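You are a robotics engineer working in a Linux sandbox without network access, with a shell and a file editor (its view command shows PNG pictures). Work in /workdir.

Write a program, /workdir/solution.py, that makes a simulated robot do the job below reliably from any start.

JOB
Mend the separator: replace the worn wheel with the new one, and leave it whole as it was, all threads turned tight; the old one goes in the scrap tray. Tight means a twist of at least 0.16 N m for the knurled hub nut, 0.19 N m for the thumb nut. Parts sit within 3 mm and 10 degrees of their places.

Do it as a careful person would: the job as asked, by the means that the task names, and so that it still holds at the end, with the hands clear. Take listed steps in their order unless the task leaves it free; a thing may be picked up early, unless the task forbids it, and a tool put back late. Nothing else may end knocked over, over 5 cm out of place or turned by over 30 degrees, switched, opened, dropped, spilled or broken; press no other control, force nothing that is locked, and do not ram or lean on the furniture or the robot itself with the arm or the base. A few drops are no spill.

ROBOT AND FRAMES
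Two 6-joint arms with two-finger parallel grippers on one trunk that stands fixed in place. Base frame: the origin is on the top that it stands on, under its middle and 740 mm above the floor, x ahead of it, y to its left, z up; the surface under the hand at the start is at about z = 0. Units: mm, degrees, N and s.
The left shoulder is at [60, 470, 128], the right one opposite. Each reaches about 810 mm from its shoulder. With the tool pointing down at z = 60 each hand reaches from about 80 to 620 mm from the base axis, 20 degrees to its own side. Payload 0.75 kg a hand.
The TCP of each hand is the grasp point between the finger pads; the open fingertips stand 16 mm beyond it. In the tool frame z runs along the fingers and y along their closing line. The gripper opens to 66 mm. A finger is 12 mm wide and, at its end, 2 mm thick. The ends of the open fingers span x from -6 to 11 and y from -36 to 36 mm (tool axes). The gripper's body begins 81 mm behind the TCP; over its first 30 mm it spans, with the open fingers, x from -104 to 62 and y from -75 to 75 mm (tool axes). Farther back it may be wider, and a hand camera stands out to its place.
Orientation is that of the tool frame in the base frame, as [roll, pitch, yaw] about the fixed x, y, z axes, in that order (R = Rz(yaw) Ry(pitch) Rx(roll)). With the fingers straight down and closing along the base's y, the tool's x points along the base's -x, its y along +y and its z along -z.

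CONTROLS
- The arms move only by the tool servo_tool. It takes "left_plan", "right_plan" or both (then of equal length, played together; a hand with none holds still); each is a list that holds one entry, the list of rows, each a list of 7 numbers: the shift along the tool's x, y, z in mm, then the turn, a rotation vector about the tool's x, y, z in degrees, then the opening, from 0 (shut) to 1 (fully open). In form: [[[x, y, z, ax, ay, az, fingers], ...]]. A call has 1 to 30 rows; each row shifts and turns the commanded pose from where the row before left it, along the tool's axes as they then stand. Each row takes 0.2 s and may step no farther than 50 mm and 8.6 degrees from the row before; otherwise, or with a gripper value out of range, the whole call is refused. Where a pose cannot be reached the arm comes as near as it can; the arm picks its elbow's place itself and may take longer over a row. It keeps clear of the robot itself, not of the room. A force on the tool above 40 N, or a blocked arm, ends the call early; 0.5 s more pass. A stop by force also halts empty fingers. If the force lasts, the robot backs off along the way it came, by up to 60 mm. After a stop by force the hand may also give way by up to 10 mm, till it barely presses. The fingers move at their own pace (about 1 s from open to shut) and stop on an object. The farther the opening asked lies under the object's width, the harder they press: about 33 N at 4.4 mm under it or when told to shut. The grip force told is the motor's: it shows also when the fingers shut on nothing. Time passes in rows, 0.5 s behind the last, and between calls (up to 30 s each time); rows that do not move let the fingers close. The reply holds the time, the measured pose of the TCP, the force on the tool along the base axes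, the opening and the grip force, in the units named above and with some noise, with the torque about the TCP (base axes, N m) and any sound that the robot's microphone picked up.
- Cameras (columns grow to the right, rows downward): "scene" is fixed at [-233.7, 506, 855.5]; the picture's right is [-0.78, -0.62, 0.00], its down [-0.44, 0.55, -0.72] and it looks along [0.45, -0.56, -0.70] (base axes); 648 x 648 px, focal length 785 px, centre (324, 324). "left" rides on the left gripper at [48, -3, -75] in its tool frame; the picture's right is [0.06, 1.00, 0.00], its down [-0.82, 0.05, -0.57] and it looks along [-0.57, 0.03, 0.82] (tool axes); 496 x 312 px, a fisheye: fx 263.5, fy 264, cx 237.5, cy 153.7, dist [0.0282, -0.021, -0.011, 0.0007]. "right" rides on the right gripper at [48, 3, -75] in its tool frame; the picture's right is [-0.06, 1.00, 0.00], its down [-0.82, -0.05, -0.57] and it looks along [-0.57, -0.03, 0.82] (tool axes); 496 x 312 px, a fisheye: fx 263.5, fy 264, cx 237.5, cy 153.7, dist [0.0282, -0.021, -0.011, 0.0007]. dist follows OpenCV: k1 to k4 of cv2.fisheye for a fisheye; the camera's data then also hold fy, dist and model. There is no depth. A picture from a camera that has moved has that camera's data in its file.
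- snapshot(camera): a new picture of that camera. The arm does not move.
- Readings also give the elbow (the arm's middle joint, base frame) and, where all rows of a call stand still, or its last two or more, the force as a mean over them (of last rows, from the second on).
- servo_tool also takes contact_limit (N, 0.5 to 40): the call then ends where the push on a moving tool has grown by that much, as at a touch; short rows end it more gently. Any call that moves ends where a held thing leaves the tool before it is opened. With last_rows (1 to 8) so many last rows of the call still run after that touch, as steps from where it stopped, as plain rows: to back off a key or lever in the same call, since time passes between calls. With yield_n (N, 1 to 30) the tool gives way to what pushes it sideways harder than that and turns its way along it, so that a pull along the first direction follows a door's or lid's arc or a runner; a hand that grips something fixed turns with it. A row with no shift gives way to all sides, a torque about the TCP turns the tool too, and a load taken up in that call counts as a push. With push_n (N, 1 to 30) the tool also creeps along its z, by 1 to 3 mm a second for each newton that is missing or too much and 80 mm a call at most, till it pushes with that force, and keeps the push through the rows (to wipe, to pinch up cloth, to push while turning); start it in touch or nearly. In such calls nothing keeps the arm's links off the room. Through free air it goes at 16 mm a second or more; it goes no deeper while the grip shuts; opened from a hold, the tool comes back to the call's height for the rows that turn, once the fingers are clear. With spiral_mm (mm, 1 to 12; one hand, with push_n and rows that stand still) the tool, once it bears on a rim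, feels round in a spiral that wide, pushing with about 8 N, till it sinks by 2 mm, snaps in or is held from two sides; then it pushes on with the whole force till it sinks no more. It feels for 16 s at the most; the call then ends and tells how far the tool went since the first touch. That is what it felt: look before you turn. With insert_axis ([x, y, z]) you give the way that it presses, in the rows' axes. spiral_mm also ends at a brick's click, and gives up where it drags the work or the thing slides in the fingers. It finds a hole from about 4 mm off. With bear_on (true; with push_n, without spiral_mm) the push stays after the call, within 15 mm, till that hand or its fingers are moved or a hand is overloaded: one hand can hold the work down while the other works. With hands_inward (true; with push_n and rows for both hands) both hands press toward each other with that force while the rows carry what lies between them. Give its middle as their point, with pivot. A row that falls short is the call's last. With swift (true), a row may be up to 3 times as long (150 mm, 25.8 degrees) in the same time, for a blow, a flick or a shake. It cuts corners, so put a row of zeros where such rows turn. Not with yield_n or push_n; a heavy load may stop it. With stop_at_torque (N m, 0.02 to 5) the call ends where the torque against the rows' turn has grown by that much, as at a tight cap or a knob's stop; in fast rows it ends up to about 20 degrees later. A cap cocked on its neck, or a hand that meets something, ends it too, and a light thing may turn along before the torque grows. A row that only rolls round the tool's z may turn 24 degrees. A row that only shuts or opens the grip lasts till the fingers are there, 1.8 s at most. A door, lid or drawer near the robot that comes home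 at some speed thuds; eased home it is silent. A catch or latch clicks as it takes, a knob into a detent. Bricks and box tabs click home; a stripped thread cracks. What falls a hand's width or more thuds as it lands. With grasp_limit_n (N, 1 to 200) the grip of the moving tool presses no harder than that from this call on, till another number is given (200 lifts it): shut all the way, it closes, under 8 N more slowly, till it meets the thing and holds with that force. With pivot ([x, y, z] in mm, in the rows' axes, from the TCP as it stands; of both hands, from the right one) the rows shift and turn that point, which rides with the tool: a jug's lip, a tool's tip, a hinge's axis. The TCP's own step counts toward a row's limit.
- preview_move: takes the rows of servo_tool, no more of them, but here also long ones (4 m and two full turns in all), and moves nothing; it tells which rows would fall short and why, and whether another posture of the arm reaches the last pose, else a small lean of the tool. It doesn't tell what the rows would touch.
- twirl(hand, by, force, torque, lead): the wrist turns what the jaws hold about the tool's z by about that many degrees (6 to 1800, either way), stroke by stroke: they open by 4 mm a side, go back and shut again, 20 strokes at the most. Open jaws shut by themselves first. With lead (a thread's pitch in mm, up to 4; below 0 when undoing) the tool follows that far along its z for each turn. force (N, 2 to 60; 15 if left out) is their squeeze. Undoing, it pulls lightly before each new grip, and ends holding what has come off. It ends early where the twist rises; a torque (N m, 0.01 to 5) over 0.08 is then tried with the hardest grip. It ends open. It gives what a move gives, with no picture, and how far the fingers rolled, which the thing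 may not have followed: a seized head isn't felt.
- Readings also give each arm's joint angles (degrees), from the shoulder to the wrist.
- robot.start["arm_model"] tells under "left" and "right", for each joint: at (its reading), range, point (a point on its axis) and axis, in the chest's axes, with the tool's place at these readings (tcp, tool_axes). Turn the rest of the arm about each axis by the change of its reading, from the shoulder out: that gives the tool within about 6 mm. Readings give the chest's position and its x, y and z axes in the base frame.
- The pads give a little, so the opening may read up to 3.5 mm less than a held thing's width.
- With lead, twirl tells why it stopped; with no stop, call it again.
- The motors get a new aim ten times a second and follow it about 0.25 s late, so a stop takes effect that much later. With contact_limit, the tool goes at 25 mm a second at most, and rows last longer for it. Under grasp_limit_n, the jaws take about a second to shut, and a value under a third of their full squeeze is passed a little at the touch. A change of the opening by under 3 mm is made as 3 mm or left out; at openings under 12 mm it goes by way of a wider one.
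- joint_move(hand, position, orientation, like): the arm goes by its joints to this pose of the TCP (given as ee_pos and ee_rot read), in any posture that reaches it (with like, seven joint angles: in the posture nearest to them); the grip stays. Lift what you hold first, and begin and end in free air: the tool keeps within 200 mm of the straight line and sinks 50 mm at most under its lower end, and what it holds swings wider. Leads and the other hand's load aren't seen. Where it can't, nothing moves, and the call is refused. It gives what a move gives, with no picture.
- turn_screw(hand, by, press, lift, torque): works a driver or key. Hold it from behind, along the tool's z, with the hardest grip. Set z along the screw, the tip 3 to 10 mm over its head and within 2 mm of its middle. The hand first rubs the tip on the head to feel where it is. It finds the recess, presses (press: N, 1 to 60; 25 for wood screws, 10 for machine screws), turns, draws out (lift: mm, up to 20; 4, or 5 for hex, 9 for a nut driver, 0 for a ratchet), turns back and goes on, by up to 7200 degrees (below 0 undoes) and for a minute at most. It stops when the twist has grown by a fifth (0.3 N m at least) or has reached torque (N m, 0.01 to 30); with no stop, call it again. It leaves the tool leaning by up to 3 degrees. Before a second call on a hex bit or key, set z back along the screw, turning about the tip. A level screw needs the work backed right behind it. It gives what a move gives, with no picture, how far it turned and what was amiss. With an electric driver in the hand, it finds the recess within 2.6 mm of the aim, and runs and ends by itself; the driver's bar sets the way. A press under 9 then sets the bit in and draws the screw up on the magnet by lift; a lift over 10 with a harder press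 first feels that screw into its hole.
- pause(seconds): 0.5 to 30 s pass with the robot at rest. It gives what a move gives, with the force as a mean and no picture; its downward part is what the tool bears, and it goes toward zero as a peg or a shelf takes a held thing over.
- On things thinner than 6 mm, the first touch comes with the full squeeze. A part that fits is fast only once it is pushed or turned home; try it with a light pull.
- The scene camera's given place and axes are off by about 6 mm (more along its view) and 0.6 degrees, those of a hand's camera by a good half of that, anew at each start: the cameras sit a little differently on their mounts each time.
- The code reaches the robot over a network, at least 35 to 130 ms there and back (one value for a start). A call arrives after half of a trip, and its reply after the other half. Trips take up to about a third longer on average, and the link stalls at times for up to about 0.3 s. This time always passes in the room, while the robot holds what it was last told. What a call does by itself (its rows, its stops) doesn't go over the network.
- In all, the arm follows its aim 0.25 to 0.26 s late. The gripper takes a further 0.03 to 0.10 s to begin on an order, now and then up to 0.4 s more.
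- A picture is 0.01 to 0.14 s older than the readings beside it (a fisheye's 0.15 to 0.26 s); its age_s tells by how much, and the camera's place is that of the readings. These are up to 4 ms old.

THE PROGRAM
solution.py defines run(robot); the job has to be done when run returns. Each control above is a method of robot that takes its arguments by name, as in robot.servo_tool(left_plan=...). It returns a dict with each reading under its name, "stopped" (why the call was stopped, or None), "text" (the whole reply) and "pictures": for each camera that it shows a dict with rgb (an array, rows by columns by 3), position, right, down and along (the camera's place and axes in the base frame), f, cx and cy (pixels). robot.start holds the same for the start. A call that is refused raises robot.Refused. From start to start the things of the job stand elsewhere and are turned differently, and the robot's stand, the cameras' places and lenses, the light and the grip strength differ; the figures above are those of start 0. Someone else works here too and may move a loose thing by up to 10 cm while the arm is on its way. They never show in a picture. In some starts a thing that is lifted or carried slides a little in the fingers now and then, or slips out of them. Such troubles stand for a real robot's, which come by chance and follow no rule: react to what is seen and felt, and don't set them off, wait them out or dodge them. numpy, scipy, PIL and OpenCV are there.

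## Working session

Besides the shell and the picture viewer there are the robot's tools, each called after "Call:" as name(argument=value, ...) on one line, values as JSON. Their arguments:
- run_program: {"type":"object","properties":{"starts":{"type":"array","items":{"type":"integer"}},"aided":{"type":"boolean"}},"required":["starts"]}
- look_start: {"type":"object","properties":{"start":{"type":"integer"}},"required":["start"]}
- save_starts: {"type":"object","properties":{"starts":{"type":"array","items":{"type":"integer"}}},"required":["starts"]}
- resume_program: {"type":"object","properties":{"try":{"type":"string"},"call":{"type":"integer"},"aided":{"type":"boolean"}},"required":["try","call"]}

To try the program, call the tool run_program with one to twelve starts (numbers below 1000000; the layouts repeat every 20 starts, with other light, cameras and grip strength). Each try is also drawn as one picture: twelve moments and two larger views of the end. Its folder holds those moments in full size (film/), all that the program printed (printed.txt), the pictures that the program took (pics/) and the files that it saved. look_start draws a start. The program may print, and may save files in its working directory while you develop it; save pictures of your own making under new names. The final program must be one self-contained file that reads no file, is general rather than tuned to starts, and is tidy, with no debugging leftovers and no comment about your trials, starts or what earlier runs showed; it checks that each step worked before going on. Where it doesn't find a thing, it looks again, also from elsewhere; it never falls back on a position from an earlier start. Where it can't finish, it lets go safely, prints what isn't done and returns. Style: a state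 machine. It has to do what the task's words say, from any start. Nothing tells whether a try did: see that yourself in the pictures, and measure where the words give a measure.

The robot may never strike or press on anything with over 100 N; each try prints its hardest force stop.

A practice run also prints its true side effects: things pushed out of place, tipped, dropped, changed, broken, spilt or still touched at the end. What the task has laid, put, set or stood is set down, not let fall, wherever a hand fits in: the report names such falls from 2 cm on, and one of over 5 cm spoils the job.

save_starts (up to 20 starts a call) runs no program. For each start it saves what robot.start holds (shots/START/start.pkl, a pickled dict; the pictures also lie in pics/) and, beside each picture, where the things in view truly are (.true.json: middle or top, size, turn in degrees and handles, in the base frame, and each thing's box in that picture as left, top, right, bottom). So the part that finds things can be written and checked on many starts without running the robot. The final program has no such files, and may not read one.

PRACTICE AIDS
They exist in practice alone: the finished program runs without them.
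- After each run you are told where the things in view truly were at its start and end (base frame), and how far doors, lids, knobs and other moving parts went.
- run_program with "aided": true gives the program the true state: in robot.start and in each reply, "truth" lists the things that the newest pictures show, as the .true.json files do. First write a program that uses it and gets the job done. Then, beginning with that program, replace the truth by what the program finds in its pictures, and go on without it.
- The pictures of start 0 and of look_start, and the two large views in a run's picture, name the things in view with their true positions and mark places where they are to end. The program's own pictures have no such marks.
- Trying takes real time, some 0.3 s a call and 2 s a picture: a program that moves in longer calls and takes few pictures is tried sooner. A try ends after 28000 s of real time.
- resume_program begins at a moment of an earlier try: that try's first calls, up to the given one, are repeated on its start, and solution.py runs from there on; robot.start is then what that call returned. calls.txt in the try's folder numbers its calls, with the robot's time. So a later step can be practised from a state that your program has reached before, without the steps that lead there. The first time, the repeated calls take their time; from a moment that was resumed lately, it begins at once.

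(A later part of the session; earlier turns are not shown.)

Call:
run_program(starts=[40,41,42,43,44,45,46,47,48,49,50,51], aided=false)

```text
start 40: the program ran to its end; ended at 2141 s after 355 calls; force stops 0; side effects: sep wheel worn was dropped, not set down; picture: runs/016_start40/film.png
truly, at the start (base frame, mm): new wheel middle [160.0, -38.0, 11.0], turned -178.0 degrees; spacer collar middle [280.0, 60.0, 78.0], turned -90.0 degrees; wheel guard middle [280.0, 60.0, 125.0], turned -90.0 degrees; thumb nut middle [280.0, 112.0, 125.0], turned -90.0 degrees; thumb nut middle [280.0, 8.0, 125.0], turned -90.0 degrees; worn wheel middle [280.0, 60.0, 61.0], turned -90.0 degrees; scrap tray top [290.0, 320.0, 3.0], turned -90.0 degrees; scrap tray middle [290.0, 320.0, 15.0], turned -90.0 degrees; leaflet middle [493.0, 24.0, 133.0], turned -87.0 degrees
truly, at the end (base frame, mm): new wheel middle [160.0, -38.0, 11.0], turned -178.0 degrees; spacer collar middle [103.0, 62.0, 6.0], turned 26.0 degrees; wheel guard middle [123.0, 179.0, 13.0], turned -136.0 degrees; knurled hub nut middle [242.0, 201.0, 8.0], turned 44.0 degrees; thumb nut middle [161.0, 102.0, 8.0], turned -136.0 degrees; thumb nut middle [161.0, 39.0, 8.0], turned -135.0 degrees; worn wheel middle [115.0, 128.0, 16.0], turned -23.0 degrees; scrap tray top [290.0, 320.0, 3.0], turned -90.0 degrees; scrap tray middle [290.0, 320.0, 15.0], turned -90.0 degrees
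scrap: the worn wheel has slipped out of the fingers
find: the worn wheel can't be found
find: the worn wheel can't be found
find: the worn wheel can't be found
find: the worn wheel can't be found
Not done: the worn wheel isn't in the scrap tray; the new wheel isn't on its seat; the spacer collar isn't on its seat; the hub nut isn't on its seat; the wheel guard isn't on its seat; the right thumb nut isn't on its seat; the left thumb nut isn't on its seat.

start 41: the program ran to its end; ended at 1086 s after 550 calls; force stops 1, the hardest at 53 N; side effects: none; picture: runs/016_start41/film.png
truly, at the start (base frame, mm): new wheel middle [105.0, 2.0, 11.0], turned 92.0 degrees; spacer collar middle [330.0, 60.0, 78.0], turned -90.0 degrees; wheel guard middle [330.0, 60.0, 125.0], turned -90.0 degrees; thumb nut middle [330.0, 112.0, 125.0], turned -90.0 degrees; thumb nut middle [330.0, 8.0, 125.0], turned -90.0 degrees; worn wheel middle [330.0, 60.0, 61.0], turned -90.0 degrees; scrap tray top [340.0, 320.0, 3.0], turned -90.0 degrees; scrap tray middle [340.0, 320.0, 15.0], turned -90.0 degrees
truly, at the end (base frame, mm): new wheel middle [330.0, 60.0, 61.0], turned -90.0 degrees; spacer collar middle [330.0, 60.0, 78.0], turned -84.0 degrees; wheel guard middle [330.0, 60.0, 124.0], turned -89.0 degrees; thumb nut middle [330.0, 112.0, 125.0], turned -168.0 degrees; thumb nut middle [330.0, 8.0, 125.0], turned 133.0 degrees; worn wheel middle [340.0, 318.0, 15.0], turned -23.0 degrees; scrap tray top [340.0, 320.0, 3.0], turned -90.0 degrees; scrap tray middle [340.0, 320.0, 15.0], turned -90.0 degrees; grip housing middle [390.0, 730.0, 53.0], turned -90.0 degrees; clamp ring middle [285.0, 710.0, 7.0], turned -90.0 degrees
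lift_off: the fingers missed the spacer collar
screw_down: stopped in row 3 (left hand): the force on the tool passed its limit at 53 N (the readings are from after the stop); the commanded pose is now the measured one
The separator is mended.

start 42: the program ran to its end; ended at 1008 s after 489 calls; force stops 0; side effects: none; picture: runs/016_start42/film.png
truly, at the start (base frame, mm): new wheel middle [147.0, 7.0, 11.0], turned -55.0 degrees; spacer collar middle [330.0, 60.0, 78.0], turned -90.0 degrees; wheel guard middle [330.0, 60.0, 125.0], turned -90.0 degrees; thumb nut middle [330.0, 112.0, 125.0], turned -90.0 degrees; thumb nut middle [330.0, 8.0, 125.0], turned -90.0 degrees; worn wheel middle [330.0, 60.0, 61.0], turned -90.0 degrees; scrap tray top [340.0, 320.0, 3.0], turned -90.0 degrees; scrap tray middle [340.0, 320.0, 15.0], turned -90.0 degrees
truly, at the end (base frame, mm): new wheel middle [330.0, 60.0, 61.0], turned -88.0 degrees; spacer collar middle [330.0, 60.0, 78.0], turned -85.0 degrees; wheel guard middle [330.0, 60.0, 124.0], turned -89.0 degrees; thumb nut middle [330.0, 112.0, 125.0], turned 152.0 degrees; thumb nut middle [330.0, 8.0, 125.0], turned 135.0 degrees; worn wheel middle [339.0, 316.0, 15.0], turned -22.0 degrees; scrap tray top [340.0, 320.0, 3.0], turned -90.0 degrees; scrap tray middle [340.0, 320.0, 15.0], turned -90.0 degrees; grip housing middle [390.0, 730.0, 53.0], turned -90.0 degrees; clamp ring middle [285.0, 710.0, 7.0], turned -90.0 degrees
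The separator is mended.

start 43: the program ran to its end; ended at 1072 s after 507 calls; force stops 0; side effects: none; picture: runs/016_start43/film.png
truly, at the start (base frame, mm): new wheel middle [163.0, 59.0, 11.0], turned 120.0 degrees; spacer collar middle [330.0, 60.0, 78.0], turned -90.0 degrees; wheel guard middle [330.0, 60.0, 125.0], turned -90.0 degrees; thumb nut middle [330.0, 112.0, 125.0], turned -90.0 degrees; thumb nut middle [330.0, 8.0, 125.0], turned -90.0 degrees; worn wheel middle [330.0, 60.0, 61.0], turned -90.0 degrees; scrap tray top [340.0, 320.0, 3.0], turned -90.0 degrees; scrap tray middle [340.0, 320.0, 15.0], turned -90.0 degrees; leaflet middle [620.0, 167.0, 133.0], turned -88.0 degrees; grip housing middle [390.0, 730.0, 53.0], turned -90.0 degrees; clamp ring middle [285.0, 710.0, 7.0], turned -90.0 degrees
truly, at the end (base frame, mm): new wheel middle [330.0, 60.0, 61.0], turned -89.0 degrees; spacer collar middle [330.0, 60.0, 78.0], turned -82.0 degrees; wheel guard middle [331.0, 59.0, 124.0], turned -90.0 degrees; thumb nut middle [330.0, 112.0, 125.0], turned 151.0 degrees; thumb nut middle [330.0, 8.0, 125.0], turned 103.0 degrees; worn wheel middle [336.0, 319.0, 15.0], turned -24.0 degrees; scrap tray top [340.0, 320.0, 3.0], turned -90.0 degrees; scrap tray middle [340.0, 320.0, 15.0], turned -90.0 degrees; grip housing middle [390.0, 730.0, 53.0], turned -90.0 degrees; clamp ring middle [285.0, 710.0, 7.0], turned -90.0 degrees
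The separator is mended.

start 44: the program ran to its end; ended at 1104 s after 531 calls; force stops 0; side effects: none; picture: runs/016_start44/film.png
truly, at the start (base frame, mm): new wheel middle [315.0, -177.0, 11.0], turned -176.0 degrees; wheel guard middle [330.0, 60.0, 125.0], turned -90.0 degrees; thumb nut middle [330.0, 112.0, 125.0], turned -90.0 degrees; thumb nut middle [330.0, 8.0, 125.0], turned -90.0 degrees; worn wheel middle [330.0, 60.0, 61.0], turned -90.0 degrees; scrap tray top [340.0, 320.0, 3.0], turned -90.0 degrees; scrap tray middle [340.0, 320.0, 15.0], turned -90.0 degrees; leaflet middle [558.0, 136.0, 133.0], turned -101.0 degrees
truly, at the end (base frame, mm): new wheel middle [330.0, 60.0, 61.0], turned -92.0 degrees; spacer collar middle [330.0, 60.0, 78.0], turned -86.0 degrees; wheel guard middle [330.0, 60.0, 124.0], turned -90.0 degrees; thumb nut middle [330.0, 112.0, 125.0], turned 150.0 degrees; thumb nut middle [330.0, 8.0, 125.0], turned 144.0 degrees; worn wheel middle [338.0, 319.0, 15.0], turned -23.0 degrees; scrap tray top [340.0, 320.0, 3.0], turned -90.0 degrees; scrap tray middle [340.0, 320.0, 15.0], turned -90.0 degrees; grip housing middle [390.0, 730.0, 53.0], turned -90.0 degrees; clamp ring middle [285.0, 710.0, 7.0], turned -90.0 degrees; leaflet middle [558.0, 136.0, 133.0], turned -101.0 degrees
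The separator is mended.

start 45: the program ran to its end; ended at 2509 s after 679 calls; force stops 0; side effects: none; picture: runs/016_start45/film.png
truly, at the start (base frame, mm): new wheel middle [263.0, -109.0, 11.0], turned 111.0 degrees; spacer collar middle [230.0, 60.0, 78.0], turned -90.0 degrees; wheel guard middle [230.0, 60.0, 125.0], turned -90.0 degrees; knurled hub nut middle [230.0, 60.0, 91.0], turned -90.0 degrees; thumb nut middle [230.0, 112.0, 125.0], turned -90.0 degrees; thumb nut middle [230.0, 8.0, 125.0], turned -90.0 degrees; worn wheel middle [230.0, 60.0, 61.0], turned -90.0 degrees; scrap tray top [240.0, 320.0, 3.0], turned -90.0 degrees; scrap tray middle [240.0, 320.0, 15.0], turned -90.0 degrees; leaflet middle [482.0, 100.0, 133.0], turned -81.0 degrees
truly, at the end (base frame, mm): new wheel middle [169.0, -84.0, 11.0], turned 45.0 degrees; spacer collar middle [206.0, 202.0, 6.0], turned 62.0 degrees; wheel guard middle [66.0, 237.0, 13.0], turned -134.0 degrees; knurled hub nut middle [111.0, 77.0, 8.0], turned 91.0 degrees; thumb nut middle [110.0, 143.0, 8.0], turned -134.0 degrees; thumb nut middle [145.0, 202.0, 8.0], turned -179.0 degrees; worn wheel middle [237.0, 317.0, 15.0], turned -23.0 degrees; scrap tray top [240.0, 320.0, 3.0], turned -90.0 degrees; scrap tray middle [240.0, 320.0, 15.0], turned -90.0 degrees; grip housing middle [290.0, 730.0, 53.0], turned -90.0 degrees; leaflet middle [482.0, 100.0, 133.0], turned -81.0 degrees
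park: the new wheel has slipped out of the fingers
put_on: the new wheel has slipped out of the fingers
Not done: the new wheel isn't on its seat; the spacer collar isn't on its seat; the hub nut isn't on its seat; the wheel guard isn't on its seat; the right thumb nut isn't on its seat; the left thumb nut isn't on its seat.

start 46: the program ran to its end; ended at 1117 s after 536 calls; force stops 0; side effects: none; picture: runs/016_start46/film.png
truly, at the start (base frame, mm): new wheel middle [219.0, 29.0, 11.0], turned 80.0 degrees; spacer collar middle [330.0, 60.0, 78.0], turned -90.0 degrees; wheel guard middle [330.0, 60.0, 125.0], turned -90.0 degrees; thumb nut middle [330.0, 112.0, 125.0], turned -90.0 degrees; thumb nut middle [330.0, 8.0, 125.0], turned -90.0 degrees; worn wheel middle [330.0, 60.0, 61.0], turned -90.0 degrees; scrap tray top [340.0, 320.0, 3.0], turned -90.0 degrees; scrap tray middle [340.0, 320.0, 15.0], turned -90.0 degrees; leaflet middle [575.0, 26.0, 133.0], turned -77.0 degrees
truly, at the end (base frame, mm): new wheel middle [330.0, 60.0, 61.0], turned -88.0 degrees; spacer collar middle [330.0, 60.0, 78.0], turned -83.0 degrees; wheel guard middle [330.0, 61.0, 124.0], turned -90.0 degrees; thumb nut middle [330.0, 112.0, 125.0], turned -166.0 degrees; thumb nut middle [330.0, 8.0, 125.0], turned 141.0 degrees; worn wheel middle [338.0, 316.0, 15.0], turned -24.0 degrees; scrap tray top [340.0, 320.0, 3.0], turned -90.0 degrees; scrap tray middle [340.0, 320.0, 15.0], turned -90.0 degrees; grip housing middle [390.0, 730.0, 53.0], turned -90.0 degrees; clamp ring middle [285.0, 710.0, 7.0], turned -90.0 degrees
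put_on: the wheel guard has slipped out of the fingers
The separator is mended.

start 47: the program ran to its end; ended at 1088 s after 501 calls; force stops 0; side effects: none; picture: runs/016_start47/film.png
truly, at the start (base frame, mm): new wheel middle [199.0, 147.0, 11.0], turned -30.0 degrees; spacer collar middle [330.0, 60.0, 78.0], turned -90.0 degrees; wheel guard middle [330.0, 60.0, 125.0], turned -90.0 degrees; knurled hub nut middle [330.0, 60.0, 91.0], turned -90.0 degrees; thumb nut middle [330.0, 112.0, 125.0], turned -90.0 degrees; thumb nut middle [330.0, 8.0, 125.0], turned -90.0 degrees; worn wheel middle [330.0, 60.0, 61.0], turned -90.0 degrees; scrap tray top [340.0, 320.0, 3.0], turned -90.0 degrees; scrap tray middle [340.0, 320.0, 15.0], turned -90.0 degrees; leaflet middle [503.0, 10.0, 133.0], turned -94.0 degrees
truly, at the end (base frame, mm): new wheel middle [330.0, 60.0, 61.0], turned -89.0 degrees; spacer collar middle [330.0, 60.0, 78.0], turned -85.0 degrees; wheel guard middle [330.0, 60.0, 124.0], turned -90.0 degrees; knurled hub nut middle [330.0, 60.0, 91.0], turned -174.0 degrees; thumb nut middle [330.0, 112.0, 125.0], turned 134.0 degrees; thumb nut middle [330.0, 8.0, 125.0], turned 169.0 degrees; worn wheel middle [334.0, 320.0, 15.0], turned -28.0 degrees; scrap tray top [340.0, 320.0, 3.0], turned -90.0 degrees; scrap tray middle [340.0, 320.0, 15.0], turned -90.0 degrees; grip housing middle [390.0, 730.0, 53.0], turned -90.0 degrees; clamp ring middle [285.0, 710.0, 7.0], turned -90.0 degrees
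The separator is mended.

start 48: the program ran to its end; ended at 1205 s after 550 calls; force stops 0; side effects: none; picture: runs/016_start48/film.png
truly, at the start (base frame, mm): new wheel middle [277.0, -82.0, 11.0], turned -87.0 degrees; spacer collar middle [330.0, 60.0, 78.0], turned -90.0 degrees; wheel guard middle [330.0, 60.0, 125.0], turned -90.0 degrees; knurled hub nut middle [330.0, 60.0, 91.0], turned -90.0 degrees; thumb nut middle [330.0, 112.0, 125.0], turned -90.0 degrees; thumb nut middle [330.0, 8.0, 125.0], turned -90.0 degrees; worn wheel middle [330.0, 60.0, 61.0], turned -90.0 degrees; scrap tray top [340.0, 320.0, 3.0], turned -90.0 degrees; scrap tray middle [340.0, 320.0, 15.0], turned -90.0 degrees; leaflet middle [571.0, 66.0, 133.0], turned -103.0 degrees
truly, at the end (base frame, mm): new wheel middle [330.0, 60.0, 61.0], turned -88.0 degrees; spacer collar middle [330.0, 60.0, 78.0], turned -88.0 degrees; wheel guard middle [330.0, 61.0, 124.0], turned -90.0 degrees; knurled hub nut middle [330.0, 60.0, 91.0], turned 7.0 degrees; thumb nut middle [330.0, 112.0, 125.0], turned 148.0 degrees; thumb nut middle [330.0, 8.0, 125.0], turned -150.0 degrees; worn wheel middle [336.0, 317.0, 15.0], turned -28.0 degrees; scrap tray top [340.0, 320.0, 3.0], turned -90.0 degrees; scrap tray middle [340.0, 320.0, 15.0], turned -90.0 degrees; grip housing middle [390.0, 730.0, 53.0], turned -90.0 degrees; clamp ring middle [285.0, 710.0, 7.0], turned -90.0 degrees
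put_on: the hub nut has slipped out of the fingers
The separator is mended.

start 49: the program ran to its end; ended at 1136 s after 553 calls; force stops 0; side effects: none; picture: runs/016_start49/film.png
truly, at the start (base frame, mm): new wheel middle [204.0, -112.0, 11.0], turned 33.0 degrees; spacer collar middle [330.0, 60.0, 78.0], turned -90.0 degrees; wheel guard middle [330.0, 60.0, 125.0], turned -90.0 degrees; knurled hub nut middle [330.0, 60.0, 91.0], turned -90.0 degrees; thumb nut middle [330.0, 112.0, 125.0], turned -90.0 degrees; thumb nut middle [330.0, 8.0, 125.0], turned -90.0 degrees; worn wheel middle [330.0, 60.0, 61.0], turned -90.0 degrees; scrap tray top [340.0, 320.0, 3.0], turned -90.0 degrees; scrap tray middle [340.0, 320.0, 15.0], turned -90.0 degrees; leaflet middle [582.0, 166.0, 133.0], turned -96.0 degrees
truly, at the end (base frame, mm): new wheel middle [330.0, 60.0, 61.0], turned -91.0 degrees; spacer collar middle [330.0, 60.0, 78.0], turned -87.0 degrees; wheel guard middle [329.0, 60.0, 124.0], turned -90.0 degrees; knurled hub nut middle [330.0, 60.0, 91.0], turned -170.0 degrees; thumb nut middle [330.0, 112.0, 125.0], turned 151.0 degrees; thumb nut middle [330.0, 8.0, 125.0], turned 141.0 degrees; worn wheel middle [342.0, 320.0, 15.0], turned -24.0 degrees; scrap tray top [340.0, 320.0, 3.0], turned -90.0 degrees; scrap tray middle [340.0, 320.0, 15.0], turned -90.0 degrees; grip housing middle [390.0, 730.0, 53.0], turned -90.0 degrees; clamp ring middle [285.0, 710.0, 7.0], turned -90.0 degrees; leaflet middle [582.0, 166.0, 133.0], turned -96.0 degrees
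park: the new wheel has slipped out of the fingers
The separator is mended.

start 50: the program ran to its end; ended at 1095 s after 516 calls; force stops 0; side effects: none; picture: runs/016_start50/film.png
truly, at the start (base frame, mm): new wheel middle [333.0, -132.0, 11.0], turned -110.0 degrees; spacer collar middle [330.0, 60.0, 78.0], turned -90.0 degrees; wheel guard middle [330.0, 60.0, 125.0], turned -90.0 degrees; knurled hub nut middle [330.0, 60.0, 91.0], turned -90.0 degrees; thumb nut middle [330.0, 112.0, 125.0], turned -90.0 degrees; thumb nut middle [330.0, 8.0, 125.0], turned -90.0 degrees; worn wheel middle [330.0, 60.0, 61.0], turned -90.0 degrees; scrap tray top [340.0, 320.0, 3.0], turned -90.0 degrees; scrap tray middle [340.0, 320.0, 15.0], turned -90.0 degrees; leaflet middle [571.0, -35.0, 133.0], turned -101.0 degrees
truly, at the end (base frame, mm): new wheel middle [330.0, 60.0, 61.0], turned -88.0 degrees; spacer collar middle [330.0, 60.0, 78.0], turned -86.0 degrees; wheel guard middle [330.0, 60.0, 124.0], turned -90.0 degrees; knurled hub nut middle [330.0, 60.0, 91.0], turned 176.0 degrees; thumb nut middle [330.0, 112.0, 125.0], turned 145.0 degrees; thumb nut middle [330.0, 8.0, 125.0], turned 148.0 degrees; worn wheel middle [337.0, 319.0, 15.0], turned -24.0 degrees; scrap tray top [340.0, 320.0, 3.0], turned -90.0 degrees; scrap tray middle [340.0, 320.0, 15.0], turned -90.0 degrees; grip housing middle [390.0, 730.0, 53.0], turned -90.0 degrees; clamp ring middle [285.0, 710.0, 7.0], turned -90.0 degrees
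The separator is mended.

start 51: the program ran to its end; ended at 1176 s after 544 calls; force stops 0; side effects: none; picture: runs/016_start51/film.png
truly, at the start (base frame, mm): new wheel middle [379.0, -141.0, 11.0], turned -127.0 degrees; spacer collar middle [330.0, 60.0, 78.0], turned -90.0 degrees; wheel guard middle [330.0, 60.0, 125.0], turned -90.0 degrees; thumb nut middle [330.0, 112.0, 125.0], turned -90.0 degrees; thumb nut middle [330.0, 8.0, 125.0], turned -90.0 degrees; worn wheel middle [330.0, 60.0, 61.0], turned -90.0 degrees; scrap tray top [340.0, 320.0, 3.0], turned -90.0 degrees; scrap tray middle [340.0, 320.0, 15.0], turned -90.0 degrees; leaflet middle [581.0, 58.0, 133.0], turned -88.0 degrees
truly, at the end (base frame, mm): new wheel middle [330.0, 60.0, 61.0], turned -91.0 degrees; spacer collar middle [330.0, 60.0, 78.0], turned -86.0 degrees; wheel guard middle [330.0, 59.0, 124.0], turned -90.0 degrees; thumb nut middle [330.0, 112.0, 125.0], turned 156.0 degrees; thumb nut middle [330.0, 8.0, 125.0], turned 97.0 degrees; worn wheel middle [338.0, 318.0, 15.0], turned -24.0 degrees; scrap tray top [340.0, 320.0, 3.0], turned -90.0 degrees; scrap tray middle [340.0, 320.0, 15.0], turned -90.0 degrees; grip housing middle [390.0, 730.0, 53.0], turned -90.0 degrees; clamp ring middle [285.0, 710.0, 7.0], turned -90.0 degrees
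fetch: the new wheel has slipped out of the fingers
The separator is mended.
```

```bash
cd /workdir; ls runs/016_start40 runs/016_start40/pics | head -80; tail -60 runs/016_start40/calls.txt | cut -c1-200
```

```text
runs/016_start40:
calls.txt
film
film.png
pics
printed.txt
solution.py

runs/016_start40/pics:
000_left.json
000_left.png
000_right.json
000_right.png
000_scene.json
000_scene.png
003_left.json
003_left.png
005_left.json
005_left.png
008_left.json
008_left.png
011_left.json
011_left.png
013_left.json
013_left.png
016_left.json
016_left.png
019_left.json
019_left.png
077_left.json
077_left.png
082_left.json
082_left.png
145_left.json
145_left.png
149_left.json
149_left.png
157_left.json
157_left.png
162_left.json
162_left.png
215_left.json
215_left.png
219_left.json
219_left.png
226_left.json
226_left.png
230_left.json
230_left.png
246_left.json
246_left.png
249_left.json
249_left.png
251_scene.json
251_scene.png
254_left.json
254_left.png
256_left.json
256_left.png
258_left.json
258_left.png
261_left.json
261_left.png
263_left.json
263_left.png
266_left.json
266_left.png
268_left.json
268_left.png
271_left.json
271_left.png
273_left.json
273_left.png
276_left.json
276_left.png
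279_right.json
279_right.png
282_right.json
282_right.png
284_right.json
296 1427.1 s servo_tool
297 1427.1 s snapshot
298 1454.0 s servo_tool
299 1454.1 s snapshot
300 1482.5 s servo_tool
301 1482.6 s snapshot
302 1512.7 s servo_tool
303 1512.8 s snapshot
304 1545.0 s servo_tool
305 1545.0 s snapshot
306 1576.2 s servo_tool
307 1576.3 s snapshot
308 1607.3 s servo_tool
309 1611.3 s servo_tool
310 1611.4 s snapshot
311 1638.2 s servo_tool
312 1638.2 s snapshot
313 1665.8 s servo_tool
314 1665.8 s snapshot
315 1692.0 s servo_tool
316 1692.0 s snapshot
317 1716.6 s servo_tool
318 1722.5 s servo_tool
319 1727.0 s servo_tool
320 1727.0 s snapshot
321 1748.1 s servo_tool
322 1748.2 s snapshot
323 1771.4 s servo_tool
324 1771.5 s snapshot
325 1806.0 s servo_tool
326 1806.2 s snapshot
327 1811.7 s servo_tool
328 1811.9 s snapshot
329 1819.4 s servo_tool
330 1819.4 s snapshot
331 1850.2 s servo_tool
332 1850.3 s snapshot
333 1878.7 s servo_tool
334 1878.7 s snapshot
335 1907.9 s servo_tool
336 1908.0 s snapshot
337 1931.5 s servo_tool
338 1931.6 s snapshot
339 1957.1 s servo_tool
340 1957.2 s snapshot
341 1985.5 s servo_tool
342 1985.6 s snapshot
343 2014.2 s servo_tool
344 2014.3 s snapshot
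345 2044.5 s servo_tool
346 2048.2 s servo_tool
347 2048.3 s snapshot
348 2076.3 s servo_tool
349 2076.4 s snapshot
350 2101.4 s servo_tool
351 2101.4 s snapshot
352 2118.7 s servo_tool
353 2118.8 s snapshot
354 2135.5 s servo_tool
355 2141.3 s servo_tool
```

View /workdir/runs/016_start40/film.png

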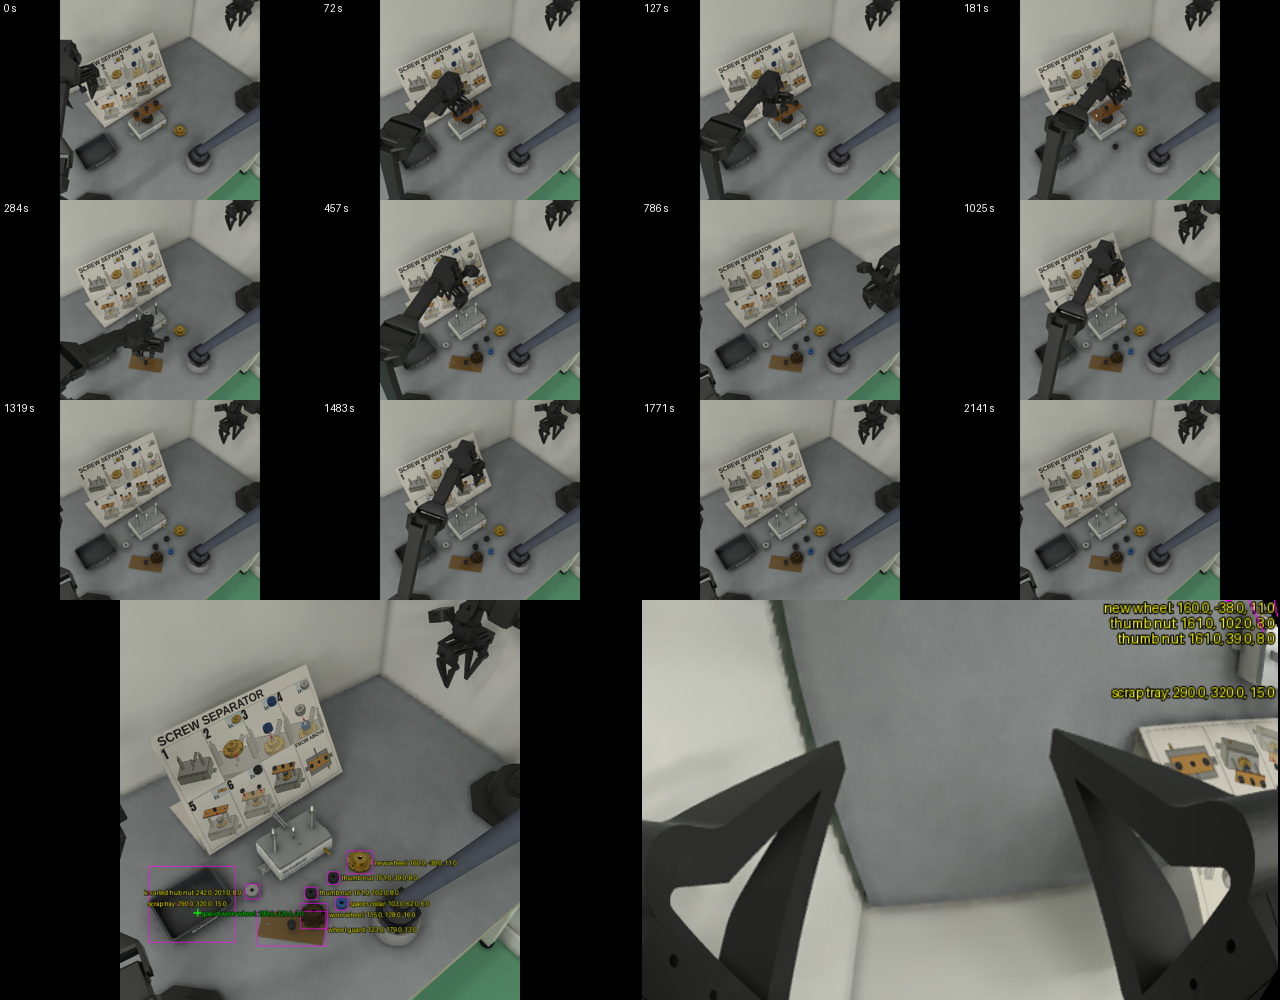

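View /workdir/runs/016_start45/film.png

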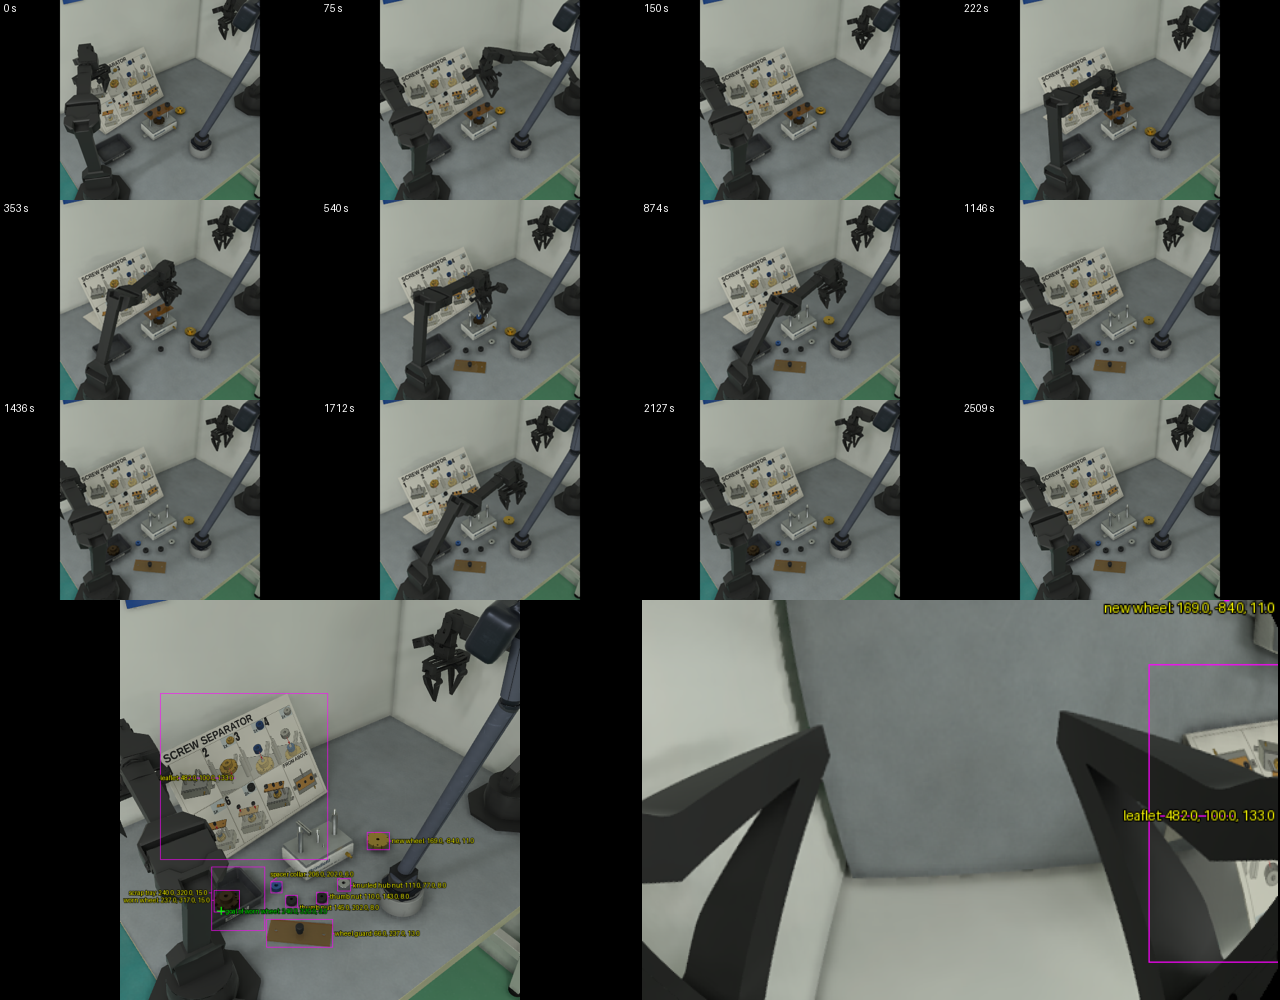

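```bash
cd /workdir && ls runs/016_start40/film; ls runs/016_start45/pics | grep png | tr '\n' ' '; echo; sed -n 228,256p runs/016_start40/calls.txt; cat > /tmp/m.py <<'E'
import sys,cv2,numpy as np
fs=sys.argv[3:]; cols=int(sys.argv[2]); ims=[cv2.imread(f) for f in fs]
for i,f in zip(ims,fs): cv2.putText(i,f.split('/')[-1],(4,14),0,.5,(0,255,255),1)
h=max(i.shape[0] for i in ims); w=max(i.shape[1] for i in ims); rows=-(-len(ims)//cols); out=np.zeros((h*rows,w*cols,3),np.uint8)
for k,i in enumerate(ims): out[k//cols*h:k//cols*h+i.shape[0],k%cols*w:k%cols*w+i.shape[1]]=i
cv2.imwrite(sys.argv[1],out)
E
cd runs/016_start40/pics; python3 /tmp/m.py /tmp/a.png 3 246_left.png 249_left.png 254_left.png 256_left.png 258_left.png 261_left.png 263_left.png 266_left.png 268_left.png
```

```text
00_0s.png
01_72s.png
02_127s.png
03_181s.png
04_284s.png
05_457s.png
06_786s.png
07_1025s.png
08_1319s.png
09_1483s.png
10_1771s.png
11_2141s.png
000_left.png 000_right.png 000_scene.png 001_scene.png 004_left.png 006_left.png 009_left.png 012_left.png 014_left.png 017_left.png 020_left.png 025_right.png 027_right.png 030_right.png 032_right.png 035_right.png 037_right.png 053_left.png 056_left.png 060_right.png 071_right.png 075_right.png 132_left.png 136_left.png 196_left.png 200_left.png 212_left.png 216_left.png 270_left.png 274_left.png 285_left.png 289_left.png 299_left.png 301_left.png 305_left.png 307_left.png 322_left.png 324_left.png 327_left.png 334_left.png 338_left.png 340_left.png 343_left.png 347_right.png 351_left.png 354_left.png 358_right.png 362_left.png 365_left.png 369_right.png 373_left.png 376_left.png 380_right.png 384_left.png 387_left.png 391_right.png 395_left.png 398_left.png 402_right.png 406_left.png 409_left.png 413_right.png 417_left.png 419_left.png 424_right.png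 428_left.png 430_left.png 435_right.png 439_left.png 441_left.png 445_right.png 450_left.png 452_left.png 456_right.png 460_left.png 463_left.png 467_right.png 471_left.png 473_left.png 477_right.png 482_left.png 484_left.png 488_right.png 492_left.png 495_left.png 499_right.png 503_left.png 505_left.png 509_right.png 514_left.png 516_left.png 520_right.png 524_left.png 526_left.png 531_right.png 535_left.png 537_left.png 541_right.png 545_left.png 548_left.png 552_right.png 556_left.png 558_left.png 562_right.png 566_left.png 569_left.png 573_right.png 577_left.png 579_left.png 583_right.png 587_left.png 590_left.png 594_right.png 598_left.png 600_left.png 604_right.png 608_left.png 610_left.png 615_right.png 619_left.png 621_left.png 625_right.png 629_left.png 631_left.png 636_right.png 640_left.png 642_left.png 646_right.png 650_left.png 652_left.png 656_right.png 661_left.png 663_left.png 667_right.png 671_left.png 673_left.png 677_right.png 681_left.png 684_left.png 688_right.png 692_left.png 694_left.png 698_right.png 702_left.png 704_left.png 708_right.png 713_left.png 715_left.png 719_right.png 723_left.png 725_left.png 729_right.png 733_left.png 735_left.png 740_right.png 
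228 635.9 s servo_tool
229 635.9 s snapshot
230 662.1 s servo_tool
231 662.1 s snapshot
232 688.4 s servo_tool
233 688.5 s snapshot
234 716.6 s servo_tool
235 721.0 s servo_tool
236 721.1 s snapshot
237 745.3 s servo_tool
238 745.3 s snapshot
239 765.8 s servo_tool
240 765.8 s snapshot
241 785.8 s servo_tool
242 785.9 s snapshot
243 808.2 s servo_tool
244 814.1 s servo_tool
245 818.4 s servo_tool
246 818.5 s snapshot
247 837.5 s servo_tool
248 837.6 s snapshot
249 860.2 s servo_tool
250 860.2 s snapshot
251 894.8 s servo_tool
252 894.9 s snapshot
253 900.4 s servo_tool
254 900.5 s snapshot
255 907.4 s servo_tool
256 907.5 s snapshot
```

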